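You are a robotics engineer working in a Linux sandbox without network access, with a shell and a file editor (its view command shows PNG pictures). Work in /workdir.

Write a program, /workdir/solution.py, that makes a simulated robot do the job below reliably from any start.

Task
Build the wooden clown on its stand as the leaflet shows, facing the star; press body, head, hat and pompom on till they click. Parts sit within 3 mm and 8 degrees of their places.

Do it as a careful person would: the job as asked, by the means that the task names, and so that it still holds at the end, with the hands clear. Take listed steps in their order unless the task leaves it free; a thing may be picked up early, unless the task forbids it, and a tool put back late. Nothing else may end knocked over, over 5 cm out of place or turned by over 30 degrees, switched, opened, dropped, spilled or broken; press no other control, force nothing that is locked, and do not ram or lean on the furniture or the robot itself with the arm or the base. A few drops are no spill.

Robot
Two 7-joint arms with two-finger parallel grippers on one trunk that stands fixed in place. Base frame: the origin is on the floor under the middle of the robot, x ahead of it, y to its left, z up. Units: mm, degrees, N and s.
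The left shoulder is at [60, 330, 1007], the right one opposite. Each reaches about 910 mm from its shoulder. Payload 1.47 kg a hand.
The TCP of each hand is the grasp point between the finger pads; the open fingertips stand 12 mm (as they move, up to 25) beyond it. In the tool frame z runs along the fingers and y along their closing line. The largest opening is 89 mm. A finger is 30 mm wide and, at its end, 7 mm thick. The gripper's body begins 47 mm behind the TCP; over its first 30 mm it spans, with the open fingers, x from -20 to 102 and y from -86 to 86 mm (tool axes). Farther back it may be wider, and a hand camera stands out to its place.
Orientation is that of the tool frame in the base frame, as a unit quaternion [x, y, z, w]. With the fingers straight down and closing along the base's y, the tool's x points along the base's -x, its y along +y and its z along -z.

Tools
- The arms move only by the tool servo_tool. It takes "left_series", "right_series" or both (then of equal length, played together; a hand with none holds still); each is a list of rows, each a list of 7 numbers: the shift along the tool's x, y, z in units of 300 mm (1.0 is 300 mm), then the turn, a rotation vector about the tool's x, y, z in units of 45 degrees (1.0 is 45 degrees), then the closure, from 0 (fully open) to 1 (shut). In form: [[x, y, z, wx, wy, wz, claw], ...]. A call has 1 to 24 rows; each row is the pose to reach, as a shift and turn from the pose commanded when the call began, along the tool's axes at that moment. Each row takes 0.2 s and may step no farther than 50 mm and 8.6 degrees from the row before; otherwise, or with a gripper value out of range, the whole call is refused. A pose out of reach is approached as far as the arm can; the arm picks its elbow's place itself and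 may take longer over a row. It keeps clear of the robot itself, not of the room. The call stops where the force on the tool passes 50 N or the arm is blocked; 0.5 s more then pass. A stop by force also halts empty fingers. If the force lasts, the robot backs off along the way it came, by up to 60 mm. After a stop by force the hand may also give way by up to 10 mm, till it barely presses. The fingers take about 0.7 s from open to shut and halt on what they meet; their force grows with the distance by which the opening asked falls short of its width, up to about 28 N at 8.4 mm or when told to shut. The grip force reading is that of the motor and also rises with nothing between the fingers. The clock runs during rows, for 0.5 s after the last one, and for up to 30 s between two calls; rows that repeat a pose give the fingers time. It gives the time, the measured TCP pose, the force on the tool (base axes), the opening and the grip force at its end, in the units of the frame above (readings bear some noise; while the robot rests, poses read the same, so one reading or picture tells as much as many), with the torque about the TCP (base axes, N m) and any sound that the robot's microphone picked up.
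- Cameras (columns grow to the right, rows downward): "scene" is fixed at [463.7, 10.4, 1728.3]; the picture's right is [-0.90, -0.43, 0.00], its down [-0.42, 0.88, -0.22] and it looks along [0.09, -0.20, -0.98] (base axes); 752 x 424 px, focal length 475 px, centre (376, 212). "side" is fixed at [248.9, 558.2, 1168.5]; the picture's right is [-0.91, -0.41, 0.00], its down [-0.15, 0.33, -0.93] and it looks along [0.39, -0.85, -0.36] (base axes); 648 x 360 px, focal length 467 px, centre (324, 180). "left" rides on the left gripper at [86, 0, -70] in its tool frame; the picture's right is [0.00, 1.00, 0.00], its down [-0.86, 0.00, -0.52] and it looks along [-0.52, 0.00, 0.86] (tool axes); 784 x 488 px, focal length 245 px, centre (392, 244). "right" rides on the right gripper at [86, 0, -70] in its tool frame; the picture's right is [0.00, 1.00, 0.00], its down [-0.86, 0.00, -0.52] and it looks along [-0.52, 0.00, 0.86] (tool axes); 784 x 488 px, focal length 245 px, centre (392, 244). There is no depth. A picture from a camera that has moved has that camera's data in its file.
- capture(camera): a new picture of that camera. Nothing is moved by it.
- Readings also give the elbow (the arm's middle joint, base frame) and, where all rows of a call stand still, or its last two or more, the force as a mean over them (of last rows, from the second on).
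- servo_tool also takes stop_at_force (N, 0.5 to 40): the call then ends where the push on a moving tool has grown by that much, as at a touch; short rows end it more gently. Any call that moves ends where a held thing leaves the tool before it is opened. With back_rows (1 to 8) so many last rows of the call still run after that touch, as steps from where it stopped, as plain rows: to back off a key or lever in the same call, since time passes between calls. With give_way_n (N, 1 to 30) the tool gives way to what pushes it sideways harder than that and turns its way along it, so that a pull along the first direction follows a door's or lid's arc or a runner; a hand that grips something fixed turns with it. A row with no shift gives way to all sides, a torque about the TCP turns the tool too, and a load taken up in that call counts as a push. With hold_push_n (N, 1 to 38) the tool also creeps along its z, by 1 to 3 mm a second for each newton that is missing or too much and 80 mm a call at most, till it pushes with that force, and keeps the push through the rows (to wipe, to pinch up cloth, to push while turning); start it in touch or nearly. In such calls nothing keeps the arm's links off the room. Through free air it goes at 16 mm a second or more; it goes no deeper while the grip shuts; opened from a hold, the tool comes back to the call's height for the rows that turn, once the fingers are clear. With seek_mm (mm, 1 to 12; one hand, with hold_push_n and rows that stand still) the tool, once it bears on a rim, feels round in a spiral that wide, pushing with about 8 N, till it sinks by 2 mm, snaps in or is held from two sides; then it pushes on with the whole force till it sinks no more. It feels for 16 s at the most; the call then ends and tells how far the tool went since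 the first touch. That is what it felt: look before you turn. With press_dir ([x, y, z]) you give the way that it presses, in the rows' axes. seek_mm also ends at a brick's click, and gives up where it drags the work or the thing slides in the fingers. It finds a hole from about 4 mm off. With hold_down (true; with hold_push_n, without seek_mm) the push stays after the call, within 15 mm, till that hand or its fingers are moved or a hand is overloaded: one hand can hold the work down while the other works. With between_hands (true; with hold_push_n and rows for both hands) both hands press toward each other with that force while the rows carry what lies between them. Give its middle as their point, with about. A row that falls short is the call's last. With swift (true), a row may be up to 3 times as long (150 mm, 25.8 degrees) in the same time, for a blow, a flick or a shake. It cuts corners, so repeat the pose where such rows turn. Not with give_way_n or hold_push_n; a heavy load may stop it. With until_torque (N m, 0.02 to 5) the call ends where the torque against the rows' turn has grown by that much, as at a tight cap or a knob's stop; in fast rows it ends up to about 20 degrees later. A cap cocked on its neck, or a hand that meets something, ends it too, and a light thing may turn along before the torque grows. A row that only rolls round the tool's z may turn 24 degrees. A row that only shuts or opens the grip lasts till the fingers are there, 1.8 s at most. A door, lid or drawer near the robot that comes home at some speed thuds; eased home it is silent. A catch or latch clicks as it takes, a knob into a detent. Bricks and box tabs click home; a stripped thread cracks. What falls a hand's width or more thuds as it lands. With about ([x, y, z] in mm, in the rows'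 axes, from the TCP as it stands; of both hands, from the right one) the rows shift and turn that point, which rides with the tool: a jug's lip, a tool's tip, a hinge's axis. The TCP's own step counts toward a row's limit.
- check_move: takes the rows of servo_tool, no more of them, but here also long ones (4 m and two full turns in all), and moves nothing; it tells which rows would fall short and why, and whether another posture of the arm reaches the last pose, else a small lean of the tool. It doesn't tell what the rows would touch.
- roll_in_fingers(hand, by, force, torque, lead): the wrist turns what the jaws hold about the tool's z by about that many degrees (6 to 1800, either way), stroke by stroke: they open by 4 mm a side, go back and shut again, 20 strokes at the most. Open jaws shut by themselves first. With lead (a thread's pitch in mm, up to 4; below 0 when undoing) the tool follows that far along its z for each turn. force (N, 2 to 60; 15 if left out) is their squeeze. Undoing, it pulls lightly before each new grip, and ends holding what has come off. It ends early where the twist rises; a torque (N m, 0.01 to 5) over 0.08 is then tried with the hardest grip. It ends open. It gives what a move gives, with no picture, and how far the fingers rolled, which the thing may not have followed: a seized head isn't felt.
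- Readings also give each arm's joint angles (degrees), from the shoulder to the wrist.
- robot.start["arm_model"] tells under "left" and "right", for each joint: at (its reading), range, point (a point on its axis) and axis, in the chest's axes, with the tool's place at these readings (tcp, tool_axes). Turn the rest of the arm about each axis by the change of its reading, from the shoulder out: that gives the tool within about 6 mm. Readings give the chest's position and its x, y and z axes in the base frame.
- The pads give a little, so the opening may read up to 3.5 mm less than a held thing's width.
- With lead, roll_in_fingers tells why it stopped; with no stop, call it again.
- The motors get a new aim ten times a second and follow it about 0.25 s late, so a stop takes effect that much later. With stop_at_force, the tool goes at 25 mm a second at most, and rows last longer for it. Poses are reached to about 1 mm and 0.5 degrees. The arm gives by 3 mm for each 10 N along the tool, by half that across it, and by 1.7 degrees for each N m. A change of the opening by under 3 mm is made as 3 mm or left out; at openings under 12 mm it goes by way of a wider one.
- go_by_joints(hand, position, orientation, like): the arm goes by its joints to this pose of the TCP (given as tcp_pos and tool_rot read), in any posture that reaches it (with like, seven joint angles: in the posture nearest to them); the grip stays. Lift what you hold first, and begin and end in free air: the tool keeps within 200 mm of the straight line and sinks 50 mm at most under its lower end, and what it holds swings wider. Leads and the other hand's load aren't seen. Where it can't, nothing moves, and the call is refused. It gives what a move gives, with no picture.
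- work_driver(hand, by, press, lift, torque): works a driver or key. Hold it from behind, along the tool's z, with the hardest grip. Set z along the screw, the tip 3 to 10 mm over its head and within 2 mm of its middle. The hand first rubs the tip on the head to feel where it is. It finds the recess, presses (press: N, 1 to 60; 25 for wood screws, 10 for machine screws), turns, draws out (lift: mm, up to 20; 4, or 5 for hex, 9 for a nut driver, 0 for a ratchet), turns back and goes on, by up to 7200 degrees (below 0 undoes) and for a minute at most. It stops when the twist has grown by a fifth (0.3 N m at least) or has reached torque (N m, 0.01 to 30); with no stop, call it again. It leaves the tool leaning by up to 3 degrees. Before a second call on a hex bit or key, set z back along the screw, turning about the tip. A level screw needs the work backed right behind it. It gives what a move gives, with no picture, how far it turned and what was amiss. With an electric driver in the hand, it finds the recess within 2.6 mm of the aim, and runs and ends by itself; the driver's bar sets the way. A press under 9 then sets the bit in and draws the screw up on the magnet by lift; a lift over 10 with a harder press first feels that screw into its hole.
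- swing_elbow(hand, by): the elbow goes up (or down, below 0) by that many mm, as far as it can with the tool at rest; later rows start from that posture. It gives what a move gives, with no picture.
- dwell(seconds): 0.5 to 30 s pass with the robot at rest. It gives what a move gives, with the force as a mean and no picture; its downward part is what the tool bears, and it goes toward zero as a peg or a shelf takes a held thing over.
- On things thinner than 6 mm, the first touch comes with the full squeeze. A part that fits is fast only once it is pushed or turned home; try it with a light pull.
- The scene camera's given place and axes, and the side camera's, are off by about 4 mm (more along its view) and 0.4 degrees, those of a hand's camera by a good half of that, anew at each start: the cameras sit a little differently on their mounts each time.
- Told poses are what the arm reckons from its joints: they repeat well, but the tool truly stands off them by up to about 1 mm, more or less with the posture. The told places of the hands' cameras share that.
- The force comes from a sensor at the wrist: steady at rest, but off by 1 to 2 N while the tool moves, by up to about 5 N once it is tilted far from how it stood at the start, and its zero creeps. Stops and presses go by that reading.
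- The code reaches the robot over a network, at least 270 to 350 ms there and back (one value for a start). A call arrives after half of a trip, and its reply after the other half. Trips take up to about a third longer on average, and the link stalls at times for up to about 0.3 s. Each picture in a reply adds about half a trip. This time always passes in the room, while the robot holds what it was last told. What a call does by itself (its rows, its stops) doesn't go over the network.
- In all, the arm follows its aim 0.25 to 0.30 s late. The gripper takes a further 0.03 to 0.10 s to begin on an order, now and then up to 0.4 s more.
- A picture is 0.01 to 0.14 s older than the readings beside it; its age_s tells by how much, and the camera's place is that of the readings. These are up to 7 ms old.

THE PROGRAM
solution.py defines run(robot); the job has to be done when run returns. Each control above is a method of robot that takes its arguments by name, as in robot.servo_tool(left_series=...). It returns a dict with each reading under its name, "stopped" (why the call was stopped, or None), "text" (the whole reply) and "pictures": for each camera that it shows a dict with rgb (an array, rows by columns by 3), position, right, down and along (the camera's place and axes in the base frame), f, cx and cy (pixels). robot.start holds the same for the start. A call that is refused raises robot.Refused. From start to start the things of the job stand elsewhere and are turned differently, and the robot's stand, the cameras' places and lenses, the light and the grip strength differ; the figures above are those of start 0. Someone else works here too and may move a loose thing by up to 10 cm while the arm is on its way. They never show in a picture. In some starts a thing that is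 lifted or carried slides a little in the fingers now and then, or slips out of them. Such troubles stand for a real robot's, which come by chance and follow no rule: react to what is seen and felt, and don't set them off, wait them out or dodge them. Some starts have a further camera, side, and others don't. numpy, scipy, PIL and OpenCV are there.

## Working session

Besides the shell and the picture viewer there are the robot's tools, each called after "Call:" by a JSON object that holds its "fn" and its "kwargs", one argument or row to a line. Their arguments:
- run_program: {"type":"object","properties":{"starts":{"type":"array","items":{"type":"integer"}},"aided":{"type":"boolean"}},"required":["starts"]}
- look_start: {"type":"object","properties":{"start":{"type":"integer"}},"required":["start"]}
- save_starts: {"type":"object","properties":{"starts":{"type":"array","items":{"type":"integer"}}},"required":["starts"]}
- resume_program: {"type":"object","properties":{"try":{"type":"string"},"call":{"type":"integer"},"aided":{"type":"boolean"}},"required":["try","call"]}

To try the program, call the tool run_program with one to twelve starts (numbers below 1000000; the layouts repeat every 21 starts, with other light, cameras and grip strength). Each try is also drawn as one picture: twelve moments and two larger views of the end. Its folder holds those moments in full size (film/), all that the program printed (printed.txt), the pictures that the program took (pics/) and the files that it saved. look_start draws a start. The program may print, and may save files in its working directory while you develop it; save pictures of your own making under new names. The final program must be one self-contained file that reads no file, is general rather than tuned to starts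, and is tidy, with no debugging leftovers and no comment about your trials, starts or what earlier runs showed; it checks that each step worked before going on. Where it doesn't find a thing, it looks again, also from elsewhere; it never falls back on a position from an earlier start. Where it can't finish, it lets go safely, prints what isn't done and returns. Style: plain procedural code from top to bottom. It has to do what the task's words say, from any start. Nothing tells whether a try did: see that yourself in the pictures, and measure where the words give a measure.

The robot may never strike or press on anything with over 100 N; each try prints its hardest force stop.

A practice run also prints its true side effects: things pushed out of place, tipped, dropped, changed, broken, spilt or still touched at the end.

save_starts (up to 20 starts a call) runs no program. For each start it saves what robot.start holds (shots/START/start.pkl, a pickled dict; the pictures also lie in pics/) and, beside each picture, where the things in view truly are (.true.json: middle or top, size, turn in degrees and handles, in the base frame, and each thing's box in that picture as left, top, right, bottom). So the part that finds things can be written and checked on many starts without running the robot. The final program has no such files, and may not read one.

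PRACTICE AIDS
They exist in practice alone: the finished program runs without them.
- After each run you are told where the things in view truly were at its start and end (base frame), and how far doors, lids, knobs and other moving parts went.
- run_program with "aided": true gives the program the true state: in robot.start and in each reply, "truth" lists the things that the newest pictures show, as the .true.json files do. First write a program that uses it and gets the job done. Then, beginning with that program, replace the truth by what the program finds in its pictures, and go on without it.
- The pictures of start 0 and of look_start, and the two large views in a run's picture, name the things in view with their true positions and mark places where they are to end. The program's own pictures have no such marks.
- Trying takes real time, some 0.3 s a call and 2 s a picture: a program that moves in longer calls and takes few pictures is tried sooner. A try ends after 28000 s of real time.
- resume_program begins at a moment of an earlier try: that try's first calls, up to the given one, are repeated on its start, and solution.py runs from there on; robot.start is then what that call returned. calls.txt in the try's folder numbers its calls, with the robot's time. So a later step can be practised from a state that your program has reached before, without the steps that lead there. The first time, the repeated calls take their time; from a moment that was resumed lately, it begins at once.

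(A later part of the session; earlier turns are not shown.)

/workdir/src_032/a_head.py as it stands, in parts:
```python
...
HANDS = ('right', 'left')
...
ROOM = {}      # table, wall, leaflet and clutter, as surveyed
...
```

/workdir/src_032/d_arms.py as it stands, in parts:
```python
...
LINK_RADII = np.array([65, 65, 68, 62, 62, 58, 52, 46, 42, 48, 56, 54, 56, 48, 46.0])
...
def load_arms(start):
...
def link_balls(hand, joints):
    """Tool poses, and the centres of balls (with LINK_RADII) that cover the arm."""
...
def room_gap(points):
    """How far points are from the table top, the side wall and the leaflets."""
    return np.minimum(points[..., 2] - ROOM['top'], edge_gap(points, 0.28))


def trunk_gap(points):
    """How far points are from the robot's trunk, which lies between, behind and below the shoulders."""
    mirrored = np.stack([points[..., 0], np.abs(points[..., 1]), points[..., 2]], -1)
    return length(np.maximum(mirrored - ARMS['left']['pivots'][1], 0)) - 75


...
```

```bash
cd /workdir && cat src/d_arms.py
```

```text
# ---------------------------------------------------------------- arms

JOINT_LOW = np.array([-165, -105, -165, 30, -165, -75, -168.0])
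JOINT_HIGH = np.array([165, 108, 165, 170, 165, 140, 168.0])
LINK_RADII = np.array([65, 65, 68, 62, 62, 58, 52, 46, 42, 48, 56, 54, 56, 48, 46.0])
RAISES = ((18, 0, 0), (40, 0, 0), (65, 0, 0), (95, 0, 0), (0, 0, 60), (40, 50, 0), (150, 30, 0), (90, 90, 0),
          (30, 0, 130))       # ways of rising from a pose: up, towards the shoulder, and back along the fingers
EMPTY = 1.5            # fingers that shut further than this hold nothing


class Setback(Exception):
    """A step did not work as planned and has to be planned anew."""


class NoWay(Setback):
    """An arm was not moved, as no free way was found for it."""


def take_readings(reply):
    for hand in HANDS:
        ARMS[hand].update(
            pose=frame(reply[hand + '_tcp_pos'], Rotation.from_quat(reply[hand + '_tool_rot']).as_matrix()),
            joints=np.array(reply[hand + '_joint angles']), opening=reply[hand + '_width'],
            force=np.array(reply[hand + '_force']))
    LINK['time'] = reply['time']  # DEV
    heard = reply.get('text', '').partition('heard:')[2].partition('\n')[0]
    if heard: log('HEARD', heard)  # DEV
    LINK['clicks'] = LINK.get('clicks', 0) + ('snap' in heard or 'click' in heard)
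    return reply


def load_arms(start):
    chest = np.array(start['chest position'])
    for hand in HANDS:
        model = start['arm_model'][hand]
        axes = unit(np.array(model['axis'], float))
        tool = Rotation.from_matrix(np.array(model['tool_axes']).T).as_matrix()
        ARMS[hand] = dict(zero=np.array(model['at']), axes=axes, pivots=np.array(model['point']) + chest,
                          skews=np.array([np.cross(np.eye(3), axis) for axis in axes]),
                          tool=frame(np.array(model['tcp']) + chest, tool),
                          claw=0.0, mount=np.eye(4), load=None, trail=[], barred=[])
    take_readings(start)


def forward(hand, joints):
    """Tool poses for rows of joint angles, with a point on each joint's axis and that axis."""
    arm = ARMS[hand]
    angles = np.radians(np.atleast_2d(joints) - arm['zero'])[..., None, None]
    rotation, shift = np.tile(np.eye(3), (len(angles), 1, 1)), 0
    pivots, axes = [], []
    for i, skew in enumerate(arm['skews']):
        pivots.append(rotation @ arm['pivots'][i] + shift)
        axes.append(rotation @ arm['axes'][i])
        rotation = rotation @ (np.eye(3) + np.sin(angles[:, i]) * skew + (1 - np.cos(angles[:, i])) * (skew @ skew))
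        shift = pivots[-1] - rotation @ arm['pivots'][i]
    return frame(shift, rotation) @ arm['tool'], np.stack(pivots, 1), np.stack(axes, 1)


def inverse(hand, poses, seed=None, rounds=30):
    """Joint angles for tool poses, and which are reached.  The elbow is kept upright and off the wall."""
    poses = poses.reshape(-1, 4, 4)
    joints = np.tile([0.0, 30, 0, 80, 0, 45, 0], (len(poses), 1))
    if seed is None:
        side = 1 if hand == 'right' else -1
        joints[:, 0] = side * heading(poses[:, :3, 3] - 200 * poses[:, :3, 2] - ARMS[hand]['pivots'][0])
        rest = np.swapaxes(forward(hand, joints)[0][:, :3, :3], 1, 2) @ poses[:, :3, :3]
        roll = np.arctan2(rest[:, 1, 0] - rest[:, 0, 1], rest[:, 0, 0] + rest[:, 1, 1])
        joints[:, 6] = np.clip(side * np.degrees(roll), -165, 165)
    else:
        joints[:] = seed
    for step in range(rounds):
        now, pivots, axes = forward(hand, joints)
        error = np.c_[(poses[:, :3, 3] - now[:, :3, 3]) / 250,
                      np.radians(to_vector(poses[:, :3, :3] @ np.swapaxes(now[:, :3, :3], 1, 2)))]
        columns = np.concatenate([np.cross(axes, now[:, None, :3, 3] - pivots) / 250, axes], 2)
        jacobian = np.swapaxes(columns, 1, 2)
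        early = step < rounds - 6
        pull = -np.radians(joints) * [0, 0, 0.3, 0, 0.09, 0, 0] * (early and seed is None)
        if early and hand == 'right':
            forearm = pivots[:, 3] + 40 * axes[:, 4] - 72 * axes[:, 3]
            inward = np.cross(axes[:, :3], forearm[:, None] - pivots[:, :3])[..., 1]
            pull[:, :3] += inward * np.maximum(0, ROOM['wall'] + 135 - forearm[:, 1:2]) / 50000
        damped = jacobian @ columns + np.eye(6) * (0.01 if early else 1e-4)
        change = columns @ np.linalg.solve(damped, error[..., None] - jacobian @ pull[..., None])
        change = np.degrees(change[..., 0] + pull)
        change *= np.minimum(1, 20 / (np.abs(change).max(1, keepdims=True) + 1e-9))
        joints = np.clip(joints + change, JOINT_LOW, JOINT_HIGH)
    now = forward(hand, joints)[0]
    return joints, (length(poses[:, :3, 3] - now[:, :3, 3]) < 1) & (np.abs(poses - now)[:, :3, :3].max((1, 2)) < 0.006)


def strain(joints):
    """Grows from nothing as postures near a joint's limit, a straight arm or a wrist bent far back."""
    slack = np.minimum(joints - JOINT_LOW, JOINT_HIGH - joints)
    return (np.maximum(0, 1 - slack / 20) ** 2).sum(-1) + (np.maximum(0, -35 - joints[..., 5]) / 20) ** 2


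def link_balls(hand, joints):
    """Tool poses, and the centres of balls (with LINK_RADII) that cover the arm."""
    poses, pivots, axes = forward(hand, joints)
    side = 1 if hand == 'left' else -1
    shoulder, elbow, wrist = pivots[:, 1], pivots[:, 3], pivots[:, 4]
    upper, fore, elbow_out, wrist_out = (side * axes[:, i] * sign for i, sign in ((2, -1), (4, -1), (3, 1), (5, 1)))
    flange, knuckle = (poses[:, :3, 3] - back * poses[:, :3, 2] for back in (150, 250))
    return poses, np.stack([
        shoulder + 130 * upper, shoulder + 215 * upper, elbow - 20 * elbow_out, elbow + 72 * elbow_out,
        wrist - 310 * fore + 55 * elbow_out, wrist - 245 * fore + 20 * elbow_out, wrist - 180 * fore,
        wrist - 120 * fore + 55 * wrist_out, wrist - 60 * fore + 80 * wrist_out, wrist + 70 * wrist_out,
        wrist - 15 * wrist_out, (wrist + knuckle) / 2, knuckle, (knuckle + flange) / 2, flange], 1)


def edge_gap(points, lean=0.0):
    """How far points are from the side wall and from the foot of the leaflets, or from their leaning face."""
    ahead = np.interp(points[..., 1], *ROOM['leaflet']) - points[..., 0]
    return np.minimum(points[..., 1] - ROOM['wall'], 0.96 * ahead + lean * (points[..., 2] - ROOM['top']))


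def room_gap(points):
    """How far points are from the table top, the side wall and the leaflets."""
    return np.minimum(points[..., 2] - ROOM['top'], edge_gap(points, 0.28))


def trunk_gap(points):
    """How far points are from the robot's trunk, which lies between, behind and below the shoulders."""
    mirrored = np.stack([points[..., 0], np.abs(points[..., 1]), points[..., 2]], -1)
    return length(np.maximum(mirrored - ARMS['left']['pivots'][1], 0)) - 75


def hand_points(opening):
    opening = round(opening)
    if ('skin', opening) not in MODELS:
        pieces = hand_pieces(opening)
        MODELS['skin', opening] = np.concatenate([surface(pieces[:6], 4)[0], surface(pieces[6:], 9)[0]]
                                                 + [piece['corners'] for piece in pieces])
    return MODELS['skin', opening]


def hand_gap(poses, opening, points, most=60.0, webbed=False):
    """How far a hand at each of these poses stays from some points, up to most.

    A webbed hand also fills the space through which its fingers shut.
    """
    gaps, pieces = np.full(len(poses), float(most)), hand_pieces(opening)
    pieces = pieces[:10:2] + pieces[10:]
    if webbed:
        pieces.append(block((DARK,), (-15, 15, 0, 1 + opening / 2, -47), (-15, 15, 0, 1 + opening / 2, fingertip(18))))
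    if not len(poses):
        return gaps
    spots = poses[:, :3, 3]
    points = points[((points > spots.min(0) - 180 - most) & (points < spots.max(0) + 180 + most)).all(1)]
    for start in range(0, len(poses) if len(points) else 0, 64):
        back = invert(poses[start:start + 64]).astype(np.float32)
        x, y, z = np.swapaxes(back[:, :3, :3] @ points.T.astype(np.float32) + back[:, :3, 3:], 0, 1)
        y = np.abs(y)
        near = (z < 26 + most) & (z > -160 - most) & (y < opening / 2 + 48 + most) & (np.abs(x - 30) < 88 + most)
        near &= (z < -45 + most) | ((np.abs(x) < 19 + most) & (y < opening / 2 + 42 + most))
        owner = start + np.nonzero(near)[0]
        np.minimum.at(gaps, owner, distance_to(pieces, np.c_[x[near], y[near], z[near]]))
    return gaps


def points_of(things, spacing=None):
    points = np.concatenate([apply(thing['pose'], MODELS[thing['kind']]['points']) for thing in things]
                            + [np.zeros((0, 3))])
    return points if spacing is None else points[thin_out(points, spacing)]


def known_things(*but):
    return [thing for thing in THINGS if not thing.get('lost') and all(thing is not other for other in but)]


def standing_things():
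    return [thing for thing in known_things() if all(thing is not ARMS[hand]['load'] for hand in HANDS)]


def arm_gaps(hand, joints, obstacles, other_joints=None):
    """How far an arm's links, short of the hand, stay from the room, the trunk, some points and the other arm."""
    poses, balls = link_balls(hand, joints)
    gaps = np.minimum((room_gap(balls) - LINK_RADII).min(1), (trunk_gap(balls) - LINK_RADII)[:, 2:].min(1))
    high = obstacles[obstacles[:, 2] > balls[..., 2].min() - 120]
    if len(high):
        nearest = KDTree(high[thin_out(high, 12)]).query(balls[:, 6:], distance_upper_bound=130)[0]
        gaps = np.minimum(gaps, (nearest - LINK_RADII[6:]).min(1))
    if other_joints is not None:
        other_poses, others = link_balls(OTHER[hand], other_joints)
        apart = length(balls[:, :, None] - others[:, None]) - LINK_RADII[:, None] - LINK_RADII
        gaps = np.minimum(gaps, apart.min((1, 2)))
        for tools, links in ((poses, others), (other_poses, balls)):
            for back, radius in ((0, 35), (70, 60)):
                apart = length(backed(tools, back)[:, None, :3, 3] - links) - LINK_RADII - radius
                gaps = np.minimum(gaps, apart[:, :-2].min(1))
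    return gaps


def free_gaps(hand, joints, obstacles, other_joints=None):
    """How far an arm, its hand and its load stay from everything, the other arm included."""
    arm, other = ARMS[hand], ARMS[OTHER[hand]]
    other_joints = other['joints'] if other_joints is None else other_joints
    other_pose, other_balls = link_balls(OTHER[hand], other_joints)
    beside = [obstacles, apply(other_pose[0], hand_points(other['opening']))]
    if other['load'] is not None:
        beside.append(apply(other_pose[0] @ other['grip'], MODELS[other['load']['kind']]['points'][::4]))
    beside = np.concatenate(beside)
    poses = forward(hand, joints)[0]
    corners = np.concatenate([piece['corners'] for piece in hand_pieces(arm['opening'])])
    gaps = np.minimum(arm_gaps(hand, joints, beside, other_joints), hand_gap(poses, arm['opening'], beside, 40, True))
    if arm['load'] is not None:
        model = MODELS[arm['load']['kind']]
        corners = np.concatenate([corners, apply(arm['grip'], model['hull'][thin_out(model['hull'], 8)])])
        for i, local in enumerate(apply(invert(poses @ arm['grip']), beside)):
            near = local[length(local - model['middle']) < model['radius'] + 30]
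            gaps[i] = (distance_to(model['core'], near) - 3).min(initial=gaps[i])
    corners = apply(poses, corners)
    gaps = np.minimum(gaps, (length(corners[:, :, None] - other_balls[0]) - LINK_RADII).min((1, 2)))
    return np.minimum(gaps, room_gap(corners).min(1))


def all_obstacles():
    return np.concatenate([points_of(standing_things(), 6), ROOM['clutter']])


def leg_is_free(hand, start, end, obstacles, room):
    """Whether the straight way between two postures keeps clear, with the hand ahead and a load over the table."""
    arm = ARMS[hand]
    way = np.linspace(start, end, int(np.abs(end - start).max() / 3) + 3)
    ahead = forward(hand, way)[0][:, 0, 3]
    if ahead.min() < min(320 if arm['load'] is None else ROOM['front'] + 30, ahead[0], ahead[-1]) - 15:
        return False
    if any(np.abs(way - barred).max(1).min() < min(8, np.abs(start - barred).max()) for barred in arm['barred'][-4:]):
        return False
    ends = free_gaps(hand, way[[0, -1]], obstacles)
    needed = np.min([np.minimum(room, ends[i] - 2 + 0.4 * np.abs(way - way[i]).max(1)) for i in (0, -1)], 0)
    coarse = np.arange(len(way)) % 4 == 2
    return all((free_gaps(hand, way[some], obstacles) >= needed[some]).all()
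               for some in (coarse, ~coarse) if some.any())


def way_out(hand, joints):
    """The end of a short, straight way that takes a hand from a tight spot to where it may safely swing about."""
    obstacles, steps = all_obstacles(), np.arange(8, 73, 8)
    gap = free_gaps(hand, joints[None], obstacles)[0]
    if gap > 17:
        return joints
    pose = forward(hand, joints)[0][0]
    back, inward = -pose[:3, 2], unit((ARMS[hand]['pivots'][0] - pose[:3, 3]) * [1, 1, 0])
    ways = unit(np.r_[[back, UP, back + UP, inward, inward + UP], back + RNG.normal(0, 0.5, (7, 3))])
    postures, reached = inverse(hand, shifted(pose, ways[:, None] * steps[:, None]), joints, 9)
    gaps = np.where(reached, free_gaps(hand, postures, obstacles), -np.inf).reshape(len(ways), -1)
    worth = np.minimum(gaps, 22) - steps / 16 - np.arange(len(ways))[:, None] / 6
    worth[np.minimum.accumulate(gaps, 1) < min(gap - 1, 8)] = -np.inf
    return postures[worth.argmax()] if worth.max() > gap else joints


def get_clear(hand):
    arm = ARMS[hand]
    posture = way_out(hand, arm['joints'])
    if posture is not arm['joints']:
        glide(hand, forward(hand, posture)[0], 12)


def waypoints(hand, ends, obstacles, room, count, low):
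    """Free postures for a way between two ends: raised from them, passed lately, and at random towards parking.

    For a low way there are also some with the tool near its straight line.
    """
    arm = ARMS[hand]
    poses = forward(hand, ends)[0]
    back = unit(arm['pivots'][0] - poses[:, :3, 3]) * [1, 1, 0]
    raised = [shifted(backed(poses, retreat), rise * UP + draw * back) for rise, draw, retreat in RAISES]
    raised, reached = inverse(hand, np.array(raised), np.tile(ends, (len(RAISES), 1)), 14)
    enough = np.tile(np.minimum(room, free_gaps(hand, ends, obstacles)), len(RAISES))
    raised = raised[reached & (free_gaps(hand, raised, obstacles) >= enough)]
    shares = RNG.random((count, 1))
    between = ends[0] + shares * (ends[1] - ends[0])
    strays = between + RNG.random((count, 1)) * (arm['parked'] - between) * [1, 1, 1, 1, 0.5, 0.5, 0]
    strays += RNG.normal(0, 1, (count, 7)) * [10, 10, 8, 10, 20, 20, 20]
    if low:
        spots = (poses[0] + shares[..., None] * (poses[1] - poses[0]))[:, :3, 3]
        spots += RNG.normal((0, 0, 10), (45, 45, 30), (count, 3))
        near, reached = inverse(hand, frame(spots, forward(hand, between)[0][:, :3, :3]), between, 14)
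        strays = np.r_[strays[::3], near[reached]]
    others = np.clip([*arm['trail'][-8:], arm['parked'], *strays], JOINT_LOW + 3, JOINT_HIGH - 3)
    others = others[(forward(hand, others)[0][:, 0, 3] > 330) & (free_gaps(hand, others, obstacles) > 25)]
    return np.concatenate([raised, others])


def exposure(spots):
    """From 0 to 1: how likely a thing that fell from some spots would bounce off the table or into other things."""
    others = ROOM['clutter'][thin_out(ROOM['clutter'] * [1, 1, 0], 12), :2]
    margins = np.minimum(spots[..., 0] - ROOM['front'], KDTree(others).query(spots[..., :2])[0] + 30)
    return np.exp(-np.clip(margins, 10, 160) / np.maximum(spots[..., 2] - ROOM['top'], 5))


def carrying_costs(hand, nodes):
    """For the legs between some postures: how far a load goes on each, weighted by its exposure."""
    arm, count = ARMS[hand], len(nodes)
    halfway = forward(hand, (nodes[:, None] + nodes).reshape(-1, 7) / 2)[0] @ arm['grip']
    spots = centre_of(dict(arm['load'], pose=halfway)).reshape(count, count, 3)
    weights = exposure(spots)
    halves = length(spots - spots.diagonal().T) * (weights + weights.diagonal())
    return halves + halves.T


def cheapest_way(hand, nodes, obstacles, room, patience):
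    """The cheapest free way from the first of some postures to the second, if any; legs are checked as needed."""
    costs = length((nodes[:, None] - nodes) * [1, 1, 0.7, 1, 0.4, 0.5, 0.3])
    costs += costs ** 2 / 150 + 15
    risks = 30 * strain(nodes) + 20 * (np.abs(nodes[:, 5] + 13) < 9)      # a straight wrist may flip
    costs += risks + risks[:, None] + (0 if ARMS[hand]['load'] is None else carrying_costs(hand, nodes))
    costs[0, 1] = costs[1, 0] = np.inf
    proven = np.zeros(costs.shape, bool)
    for _ in range(patience):
        onward = dijkstra(costs, indices=1, return_predecessors=True)[1]
        if onward[0] < 0:
            break
        way = [0]
        while way[-1] != 1:
            way.append(onward[way[-1]])
        for a, b in sorted(zip(way, way[1:]), key=lambda leg: min(leg)):
            proven[a, b] = proven[b, a] = proven[a, b] or leg_is_free(hand, nodes[a], nodes[b], obstacles, room)
            if not proven[a, b]:
                costs[[a, b]] += 6 * ~proven[[a, b]]
                costs[a, b] = np.inf
                costs = np.maximum(costs, costs.T)
                break
        else:
            log('route', hand, 'by', way, 'of', len(nodes), 'tries', _, 'room', room)  # DEV
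            return list(nodes[way[1:]])
    return []


def route(hand, goal, patience):
    """Postures that lead an arm freely to a goal: low if it has a load, and closer to things if it must."""
    arm = ARMS[hand]
    ends, obstacles = np.array([arm['joints'], goal]), all_obstacles()
    for room, low in [(20, True)] * (arm['load'] is not None) + [(20, False)] + [(12, False)] * (patience > 200):
        if leg_is_free(hand, *ends, obstacles, room):
            return [goal]
        nodes = np.concatenate([ends, waypoints(hand, ends, obstacles, room, min(patience, 200), low)])
        way = cheapest_way(hand, nodes, obstacles, room, patience)
        if way:
            return way
    if patience > 200:
        arm['barred'] = []
    raise NoWay('no free way for the %s arm' % hand)


def hop_size(hand, start, end, most):
    """The share of a leg that go_by_joints can take at once, with the tool near its straight line."""
    hops = np.ceil(np.abs(end - start).max() / most + 1e-6)
    while hops < 10:
        spots = forward(hand, np.linspace(start, start + (end - start) / hops, 12))[0][:, :3, 3]
        if (length(spots - np.linspace(spots[0], spots[-1], 12)).max() < 110
                and spots[:, 2].min() > spots[[0, -1], 2].min() - 25):
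            break
        hops += 1
    return 1 / hops


def travel(hand, goal, patience=400):
    """Takes an arm to a posture through free air: by its joints, but straight out of and into tight spots."""
    arm, most, end = ARMS[hand], 100.0, goal
    if np.abs(arm['joints'] - end).max() < 5:
        return glide(hand, forward(hand, end)[0], 12)
    get_clear(hand)
    goal = way_out(hand, end)
    way = route(hand, goal, patience)
    arm['trail'] += [arm['joints'], *way[:-1]]
    for _ in range(60):
        share = hop_size(hand, arm['joints'], way[0], most)
        hop = share * (way[0] - arm['joints'])
        posture = arm['joints'] + hop
        pose = forward(hand, posture)[0][0]
        try:
            reply = take_readings(LINK['robot'].go_by_joints(
                hand=hand, position=pose[:3, 3].tolist(), like=posture.tolist(),
                orientation=Rotation.from_matrix(pose[:3, :3]).as_quat().tolist()))
            most = min(100.0, 1.3 * most)
        except LINK['robot'].Refused:
            log('refused', hand, arm['joints'], posture, 'other', ARMS[OTHER[hand]]['joints'])  # DEV
            if np.abs(hop).max() > 15:
                most = 0.6 * np.abs(hop).max()
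                continue
            reply = glide(hand, [pose], stop_at_force=10)
        log('hop', hand, pose[:3, 3], 'q', posture.round(), 'dq', (arm['joints'] - posture).round(), reply['stopped'])  # DEV
        if carry_loads(reply):
            continue
        if reply['stopped'] or length(arm['pose'][:3, 3] - pose[:3, 3]) > 15:
            log('STOPPED', remarks(reply), arm['pose'][:3, 3], pose[:3, 3])  # DEV
            arm['barred'].append(arm['joints'] + 6 * hop / np.abs(hop).max())
            raise Setback('the %s arm was stopped on its way' % hand)
        if np.abs(arm['joints'] - posture).max() > 40:
            way = route(hand, goal, patience)
        elif share == 1:
            way = way[1:]
            if not way and goal is not end:
                return glide(hand, forward(hand, end)[0], 12)
            if not way:
                return carry_loads(take_readings(LINK['robot'].dwell(seconds=0.5)))
    raise Setback('the %s arm does not arrive' % hand)


def carry_loads(reply):
    """Moves what the hands hold along with them and notices when it is gone; tells of a stop by false alarm."""
    alarm = 'left the tool' in (reply['stopped'] or '')
    if alarm:
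        take_readings(LINK['robot'].dwell(seconds=2))
    for hand in HANDS:
        arm = ARMS[hand]
        part = arm['load']
        if part is not None:
            part['pose'] = arm['pose'] @ arm['grip']
            if arm['opening'] < EMPTY:
                arm['load'] = None
                part.update(lost='seat' not in part, fallen=True, looked=False)
                raise Setback('the %s slipped out of the %s hand' % (part['kind'], hand))
    return alarm


def glide(hand, goals, stride=25.0, rest=0, resume=True, **options):
    """Moves the tool along straight lines through some poses, by at most stride mm a row."""
    arm = ARMS[hand]
    here, way = arm['pose'], []
    for goal in goals:
        shift, swing = goal[:3, 3] - here[:3, 3], to_vector(goal[:3, :3] @ here[:3, :3].T)
        count = int(max(1, np.ceil(length(shift) / stride), np.ceil(length(swing) / 5)))
        shares = np.arange(1, count + 1)[:, None] / count
        way += list(frame(here[:3, 3] + shares * shift, from_vector(shares * swing) @ here[:3, :3]))
        here = goal
    way += [here] * rest
    here = arm['pose']
    while way:
        steps = invert(here) @ np.array(way[:24])
        rows = np.c_[steps[:, :3, 3] / 300, to_vector(steps[:, :3, :3]) / 45, np.full(len(steps), arm['claw'])]
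        reply = take_readings(LINK['robot'].servo_tool(**{hand + '_series': rows.tolist()}, **options))
        here, way = way[:24][-1], way[24:]
        log('glide', hand, arm['pose'][:3, 3], 'err', arm['pose'][:3, 3] - here[:3, 3], 'F', arm['force'], 'w', arm['opening'], (reply['stopped'] or '')[:90])  # DEV
        if carry_loads(reply) and resume:
            return glide(hand, goals, stride, rest, False, **options)
        if reply['stopped']:
            break
    return reply


def set_opening(hand, opening):
    """Moves the fingers and waits for them; an opening of nothing grips with full force."""
    ARMS[hand]['claw'] = float(np.clip(1 - opening / FULL_OPENING, 0, 1))
    return glide(hand, [ARMS[hand]['pose']], rest=2)


def snapshot(hand):
    """A picture from a hand's camera, with the places of both hands in it."""
    arm = ARMS[hand]
    shot = LINK['robot'].capture(camera=hand)
    picture = picture_from(shot['pictures'][hand])
    arm['pose'] = picture['told'] @ invert(CAMERA_MOUNT)
    carry_loads(shot)
    hands = [(hand_pieces(ARMS[each]['opening'])[:10 if each == hand else None], ARMS[each]['pose']) for each in HANDS]
    picture.update(hand=hand, pose=picture['told'] @ arm['mount'], hands=hands)
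    if 'table' in arm:
        develop(picture, arm['table'])
    keep(picture, shot)  # DEV
    return picture


def picture_from(shot):
    axes = Rotation.from_matrix(np.array([shot['right'], shot['down'], shot['along']]).T).as_matrix()
    pose = frame(shot['position'], axes)
    return dict(raw=shot['rgb'], told=pose, pose=pose, f=shot['f'], centre=np.array([shot['cx'], shot['cy']], float),
                hand=None, hands=[])
```

```bash
cd /workdir && grep -E "^\[[0-9]+\|[0-9]+\] room" runs/034_start9/log.txt | cut -c1-100; cat dev.py | head -80; sed -n 1,12p runs/034_start9/calls.txt | cut -c1-300
```

```text
[103|32] room 490.0 -490.0 838.0 clutter 4360 found 17 rack 1.86 stand 1.51 balloon 1.87 body 1.65 h
import sys,glob,json,pickle,time,os
for m in sorted(glob.glob('/workdir/src/*.py')): exec(compile(open(m).read(),m,'exec'))
from PIL import Image
DEV['out']=sys.stdout
np.set_printoptions(precision=2,suppress=True,linewidth=220)
KIND={'doll stand':'stand','clown shoe':'shoe','ankle frill':'frill','striped leg bead':'bead','clown body':'body','clown arm':'arm','neck ruff':'ruff','clown head':'head','yarn hair ring':'hair','clown hat':'hat','pompom':'pompom','wooden balloon':'balloon'}
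build_models(); build_colour_table(); ROOM['top']=740.
def sheet(ims,cols,out='/tmp/a.png'):
    h,w=ims[0].shape[:2]
    W=np.zeros((h*((len(ims)+cols-1)//cols),w*cols,3),np.uint8)
    for k,i in enumerate(ims): W[(k//cols)*h:(k//cols+1)*h,(k%cols)*w:(k%cols+1)*w]=i
    Image.fromarray(W).save(out)
def show(pic,things,around=(),half=None,size=360,ctr=None,label=''):
    P=centre_of(things[0]) if ctr is None else ctr
    half=half or MODELS[things[0]['kind']]['radius']*1.25+3
    uv,d=project(pic,P); r=half*pic['f']/d; k=size/2/r
    A=np.array([[1/k,0,uv[0]-r-.5+.5/k],[0,1/k,uv[1]-r-.5+.5/k]])
    im=np.clip(cv2.warpAffine(pic['rgb']*[1.05,1.15,1.2],A,(size,size),flags=cv2.INTER_CUBIC|cv2.WARP_INVERSE_MAP),0,255).astype(np.uint8)
    for t in things:
        line=outline(pic,MODELS[t['kind']]['pieces'],t['pose'],bodies_in(pic,[o for o in [*things,*around] if o is not t]))
        if line is None: continue
        off,fitn=find_edges(pic,line,2)
        for p,n,o,f in zip(line['pixels'],line['normals'],off*line['coarse'],fitn):
            a=(p-uv+r)*k; b=(p+n*o-uv+r)*k
            cv2.circle(im,(int(a[0]),int(a[1])),1,(255,0,255),-1)
            if f>0.12: cv2.line(im,(int(a[0]),int(a[1])),(int(b[0]),int(b[1])),(0,255,0),1)
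    if label: cv2.putText(im,label,(3,14),0,0.45,(0,0,0),3); cv2.putText(im,label,(3,14),0,0.45,(255,255,255),1)
    return im
def classes(pic):
    pal=np.array([(90,120,140),(255,255,255),(20,20,20),(255,0,0),(0,60,255),(255,255,0),(200,130,60),(0,220,100)],float)
    P=MODELS["colours"][pic["index"]][...,:8]
    im=P@pal+(1-P.sum(2,keepdims=True))*[255,0,255]
    im[~pic['clear']]*=0.6
    return im.clip(0,255).astype(np.uint8)
def oldpic(f,h='right',corr=None,table=None):
    c=json.load(open(f.replace('.png','.json')))
    T=frame(c['position'],Rotation.from_matrix(np.array([c['right'],c['down'],c['along']]).T).as_matrix())
    hands=[]
    for k in HANDS:
        tool=T@invert(CAMERA_MOUNT) if k==h else frame(c[k+'_tcp_pos'],Rotation.from_quat(c[k+'_tool_rot']).as_matrix())
        hands.append((hand_pieces(c[k+'_width'])[:10 if k==h else 99],tool))
    p=dict(raw=np.array(Image.open(f).convert('RGB')),pose=T if corr is None else T@corr,f=c['f'],centre=np.array([c['cx'],c['cy']],float),hand=h,hands=hands,doubt=0.4,truth=c.get('truth',[]),name=f)
    develop(p,table_colour([p]) if table is None else table)
    return p
def loadpic(f,table=None):
    s=pickle.load(open(f.replace('.png','.pkl'),'rb'))
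    p=dict(raw=np.array(Image.open(f.replace('.pkl','.png')).convert('RGB')),told=s['told'],pose=s['pose'],f=s['f'],centre=s['centre'],hand=s['hand'],doubt=0.4,truth=s['truth'],name=f,state=s,
      hands=[(hand_pieces(s['arms'][h]['opening'])[:10 if h==s['hand'] else None],s['arms'][h]['pose']) for h in HANDS])
    if table is None: table=s['arms'][s['hand']]['table']
    if table is not None: develop(p,table)
    return p
def loadsurvey(run,cal=True):
    n=int(run.split('start')[-1])%21
    load_arms(pickle.load(open(f'/workdir/shots/{n%20}/start.pkl','rb')))
    ps=[loadpic(f) for f in sorted(glob.glob(f'/workdir/runs/{run}/p0*.png'))[:12]]
    ROOM.update(top=740.0, front=490.0, wall=-480.0, leaflet=([0],[845.0]), clutter=np.zeros((0, 3)))
    for h in HANDS: ARMS[h]['table']=table_colour([p for p in ps if p['hand']==h])
    for p in ps: develop(p,ARMS[p['hand']]['table'])
    for h in HANDS: ARMS[h]['mount']=np.eye(4)
    for p in ps: p['pose']=p['told']
    if cal:
        fit(ps,[],[],reaches=(16,10,6,3,2),calibrate=True)
        measure_room(ps)
    truth={}
    for p in ps:
        for t in p['truth'] or []: truth[(t['name'],tuple(t['centre']))]=t
    return ps,[dict(t,kind=KIND[t['name']]) for t in truth.values() if t['name'] in KIND]
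RUNS=['007_start2','007_start13','008_start7','008_start8','008_start10','008_start11','008_start14']
def mvec(h): return np.r_[ARMS[h]['mount'][:3,3],to_vector(ARMS[h]['mount'][:3,:3])]
def truepose(t,sign=1):
    R=turn('ZX',t['yaw'],sign*t['tilt']); k=t['kind']
    return frame(np.array(t['centre'])-R@MODELS[k]['box'],R)
def load12(run,pat):
    ps=[]
    for f in sorted(glob.glob(f'/workdir/runs/{run}_start12/{pat}.png')):
        p=oldpic(f,table=TABLE12); p['told']=p['pose']; p['pose']=p['told']@ARMS['right']['mount']
        p['truth']=[dict(t,kind=KIND[t['name']]) for t in p['truth'] if t['name'] in KIND]
        ps.append(p)
    return ps
def init12():
1 3.0 s go_by_joints
2 5.3 s go_by_joints
3 6.8 s dwell
4 8.1 s servo_tool
5 10.3 s go_by_joints
6 12.4 s go_by_joints
7 14.9 s go_by_joints
8 16.3 s dwell
9 16.6 s capture
10 18.4 s go_by_joints
11 20.7 s go_by_joints
12 22.1 s servo_tool
```

```bash
cd /workdir && sed -n 80,140p dev.py; cat > e.py <<'E'
from dev import *
load_arms(pickle.load(open('/workdir/shots/9/start.pkl','rb')))
s=pickle.load(open('runs/034_start9/p125.pkl','rb'))
ROOM.update(s['room'])
for h in HANDS:
    q=s['arms'][h]['joints']; print(h,q)
    P,B=link_balls(h,q)
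    print(np.c_[B[0],LINK_RADII,room_gap(B[0])-LINK_RADII, trunk_gap(B[0])-LINK_RADII].round())
print(ROOM['wall'],ROOM['front'])
E
./py e.py
```

```text
def init12():
    global TABLE12
    load_arms(pickle.load(open('/workdir/shots/12/start.pkl','rb')))
    TABLE12=table_colour([oldpic(f) for f in glob.glob('/workdir/runs/004_start12/*_0.png')])
    ps=load12('004','*_0')[:8]
    fit(ps,[],[],reaches=(16,10,6,3,2),calibrate=True)
def loadclose(run):
    """survey + close pictures, things from truth; returns list of scenes (pictures, thing, around)"""
    ps,tr=loadsurvey(run)
    things=[dict(kind=t['kind'],pose=truepose(t),truth=t) for t in tr]
    for f in sorted(glob.glob(f'/workdir/runs/{run}/p0*.png'))[12:]:
        p=loadpic(f); p['pose']=p['told']@ARMS[p['hand']]['mount']; ps.append(p)
    for t in things:
        t['pics']=[p for p in ps if any(x['name']==t['truth']['name'] and x['centre']==t['truth']['centre'] for x in p['truth']) and within(p,project(p,centre_of(t))[0],10) and project(p,centre_of(t))[1]<230]
        t['pics'].sort(key=lambda p:(p['state']['tag']!=t['kind'],project(p,centre_of(t))[1]))
    return ps,things
def boxc(t): return apply(t['pose'],MODELS[t['kind']]['box'][None])[0]
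def restore(run,name):
    """state at a picture"""
    n=int(run.split('start')[-1])%21
    load_arms(pickle.load(open(f'/workdir/shots/{n%20}/start.pkl','rb')))
    s=pickle.load(open(f'/workdir/runs/{run}/{name}.pkl','rb'))
    ROOM.update(s['room'],clutter=np.zeros((0,3))); THINGS[:]=[dict(t) for t in s['things']]
    for h in HANDS:
        ARMS[h].update({k:v for k,v in s['arms'][h].items() if v is not None}); ARMS[h]['parked']=inverse(h,PARKING[h])[0][0]
        ARMS[h]['load']=None if s['loads'][h] is None else THINGS[s['loads'][h]]
        ARMS[h].setdefault('width',ARMS[h]['opening'])
    DEV['truth']=s['truth']
    return s
def pics(run,*ns): return [loadpic(f'/workdir/runs/{run}/p{n:03d}.png') for n in ns]
def restore_room(run,name):
    s=restore(run,name); ROOM.update(pickle.load(open(f'/workdir/rooms/{run}.pkl','rb'))['room']); return s
def room_map(scale=1.6,extra=()):
    im=np.full((int(480*scale),int(1000*scale),3),255,np.uint8)
    def px(p): return np.c_[(400-p[:,1])*scale,(920-p[:,0])*scale].astype(int)
    def dots(p,c):
        for (u,v),cc in zip(px(p),np.broadcast_to(c,(len(p),3))): cv2.circle(im,(u,v),2,tuple(map(int,cc)),-1)
    c=ROOM['clutter']; c=c[np.argsort(c[:,2])]; dots(c,np.c_[np.clip((c[:,2]-740)*2.2,0,255),0*c[:,2]+120,255-np.clip((c[:,2]-740)*2.2,0,255)])
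    dots(points_of(known_things()),(0,0,0))
    ys=np.arange(-600,400,2.); dots(np.c_[np.interp(ys,*ROOM['leaflet']),ys],(0,200,0))
    for p,c in extra: dots(p,c)
    return im
def add_clutter(run):
    n=int(run.split('start')[-1])%21
    f=[f for f in sorted(glob.glob('/workdir/rooms/*.pkl')) if int(f.split('start')[-1][:-4])%21==n]
    ROOM['clutter']=pickle.load(open(f[0],'rb'))['room']['clutter'] if f else np.zeros((0,3))
right [  -3.9   58.2   -2.5   85.5   89.4  108.7 -152. ]
[[ 170. -338. 1075.   65.   87.  -10.]
 [ 242. -343. 1120.   65.   82.   75.]
 [ 338. -331. 1116.   68.   91.  155.]
 [ 329. -423. 1119.   62.    5.  169.]
 [ 412. -413. 1138.   62.   15.  248.]
 [ 454. -383. 1085.   58.   49.  272.]
 [ 494. -369. 1032.   52.   69.  309.]
 [ 485. -372.  951.   46.   72.  306.]
 [ 500. -376.  888.   42.   72.  325.]
 [ 543. -381.  845.   48.   57.  363.]
 [ 611. -384.  896.   56.   50.  423.]
 [ 622. -376.  857.   54.   60.  435.]
 [ 644. -369.  827.   56.   31.  454.]
 [ 638. -320.  838.   48.   50.  455.]
 [ 633. -272.  849.   46.   63.  452.]]
left [   4.2   44.5   12.8   86.4   62.9   68.9 -105. ]
[[ 151.  323. 1099.   65.  294.  -10.]
 [ 210.  319. 1160.   65.  355.   75.]
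 [ 296.  281. 1183.   68.  375.  151.]
 [ 317.  370. 1169.   62.  367.  169.]
 [ 387.  342. 1209.   62.  407.  248.]
 [ 426.  290. 1173.   58.  375.  269.]
 [ 468.  253. 1135.   52.  343.  301.]
 [ 485.  263. 1056.   46.  270.  307.]
 [ 516.  258.  999.   42.  217.  339.]
 [ 564.  237.  968.   48.  180.  381.]
 [ 605.  197. 1031.   56.  235.  414.]
 [ 630.  207. 1001.   54.  207.  441.]
 [ 663.  210.  982.   56.  186.  472.]
 [ 653.  166.  961.   48.  173.  470.]
 [ 642.  122.  940.   46.  154.  461.]]
-490.0 490.0
```

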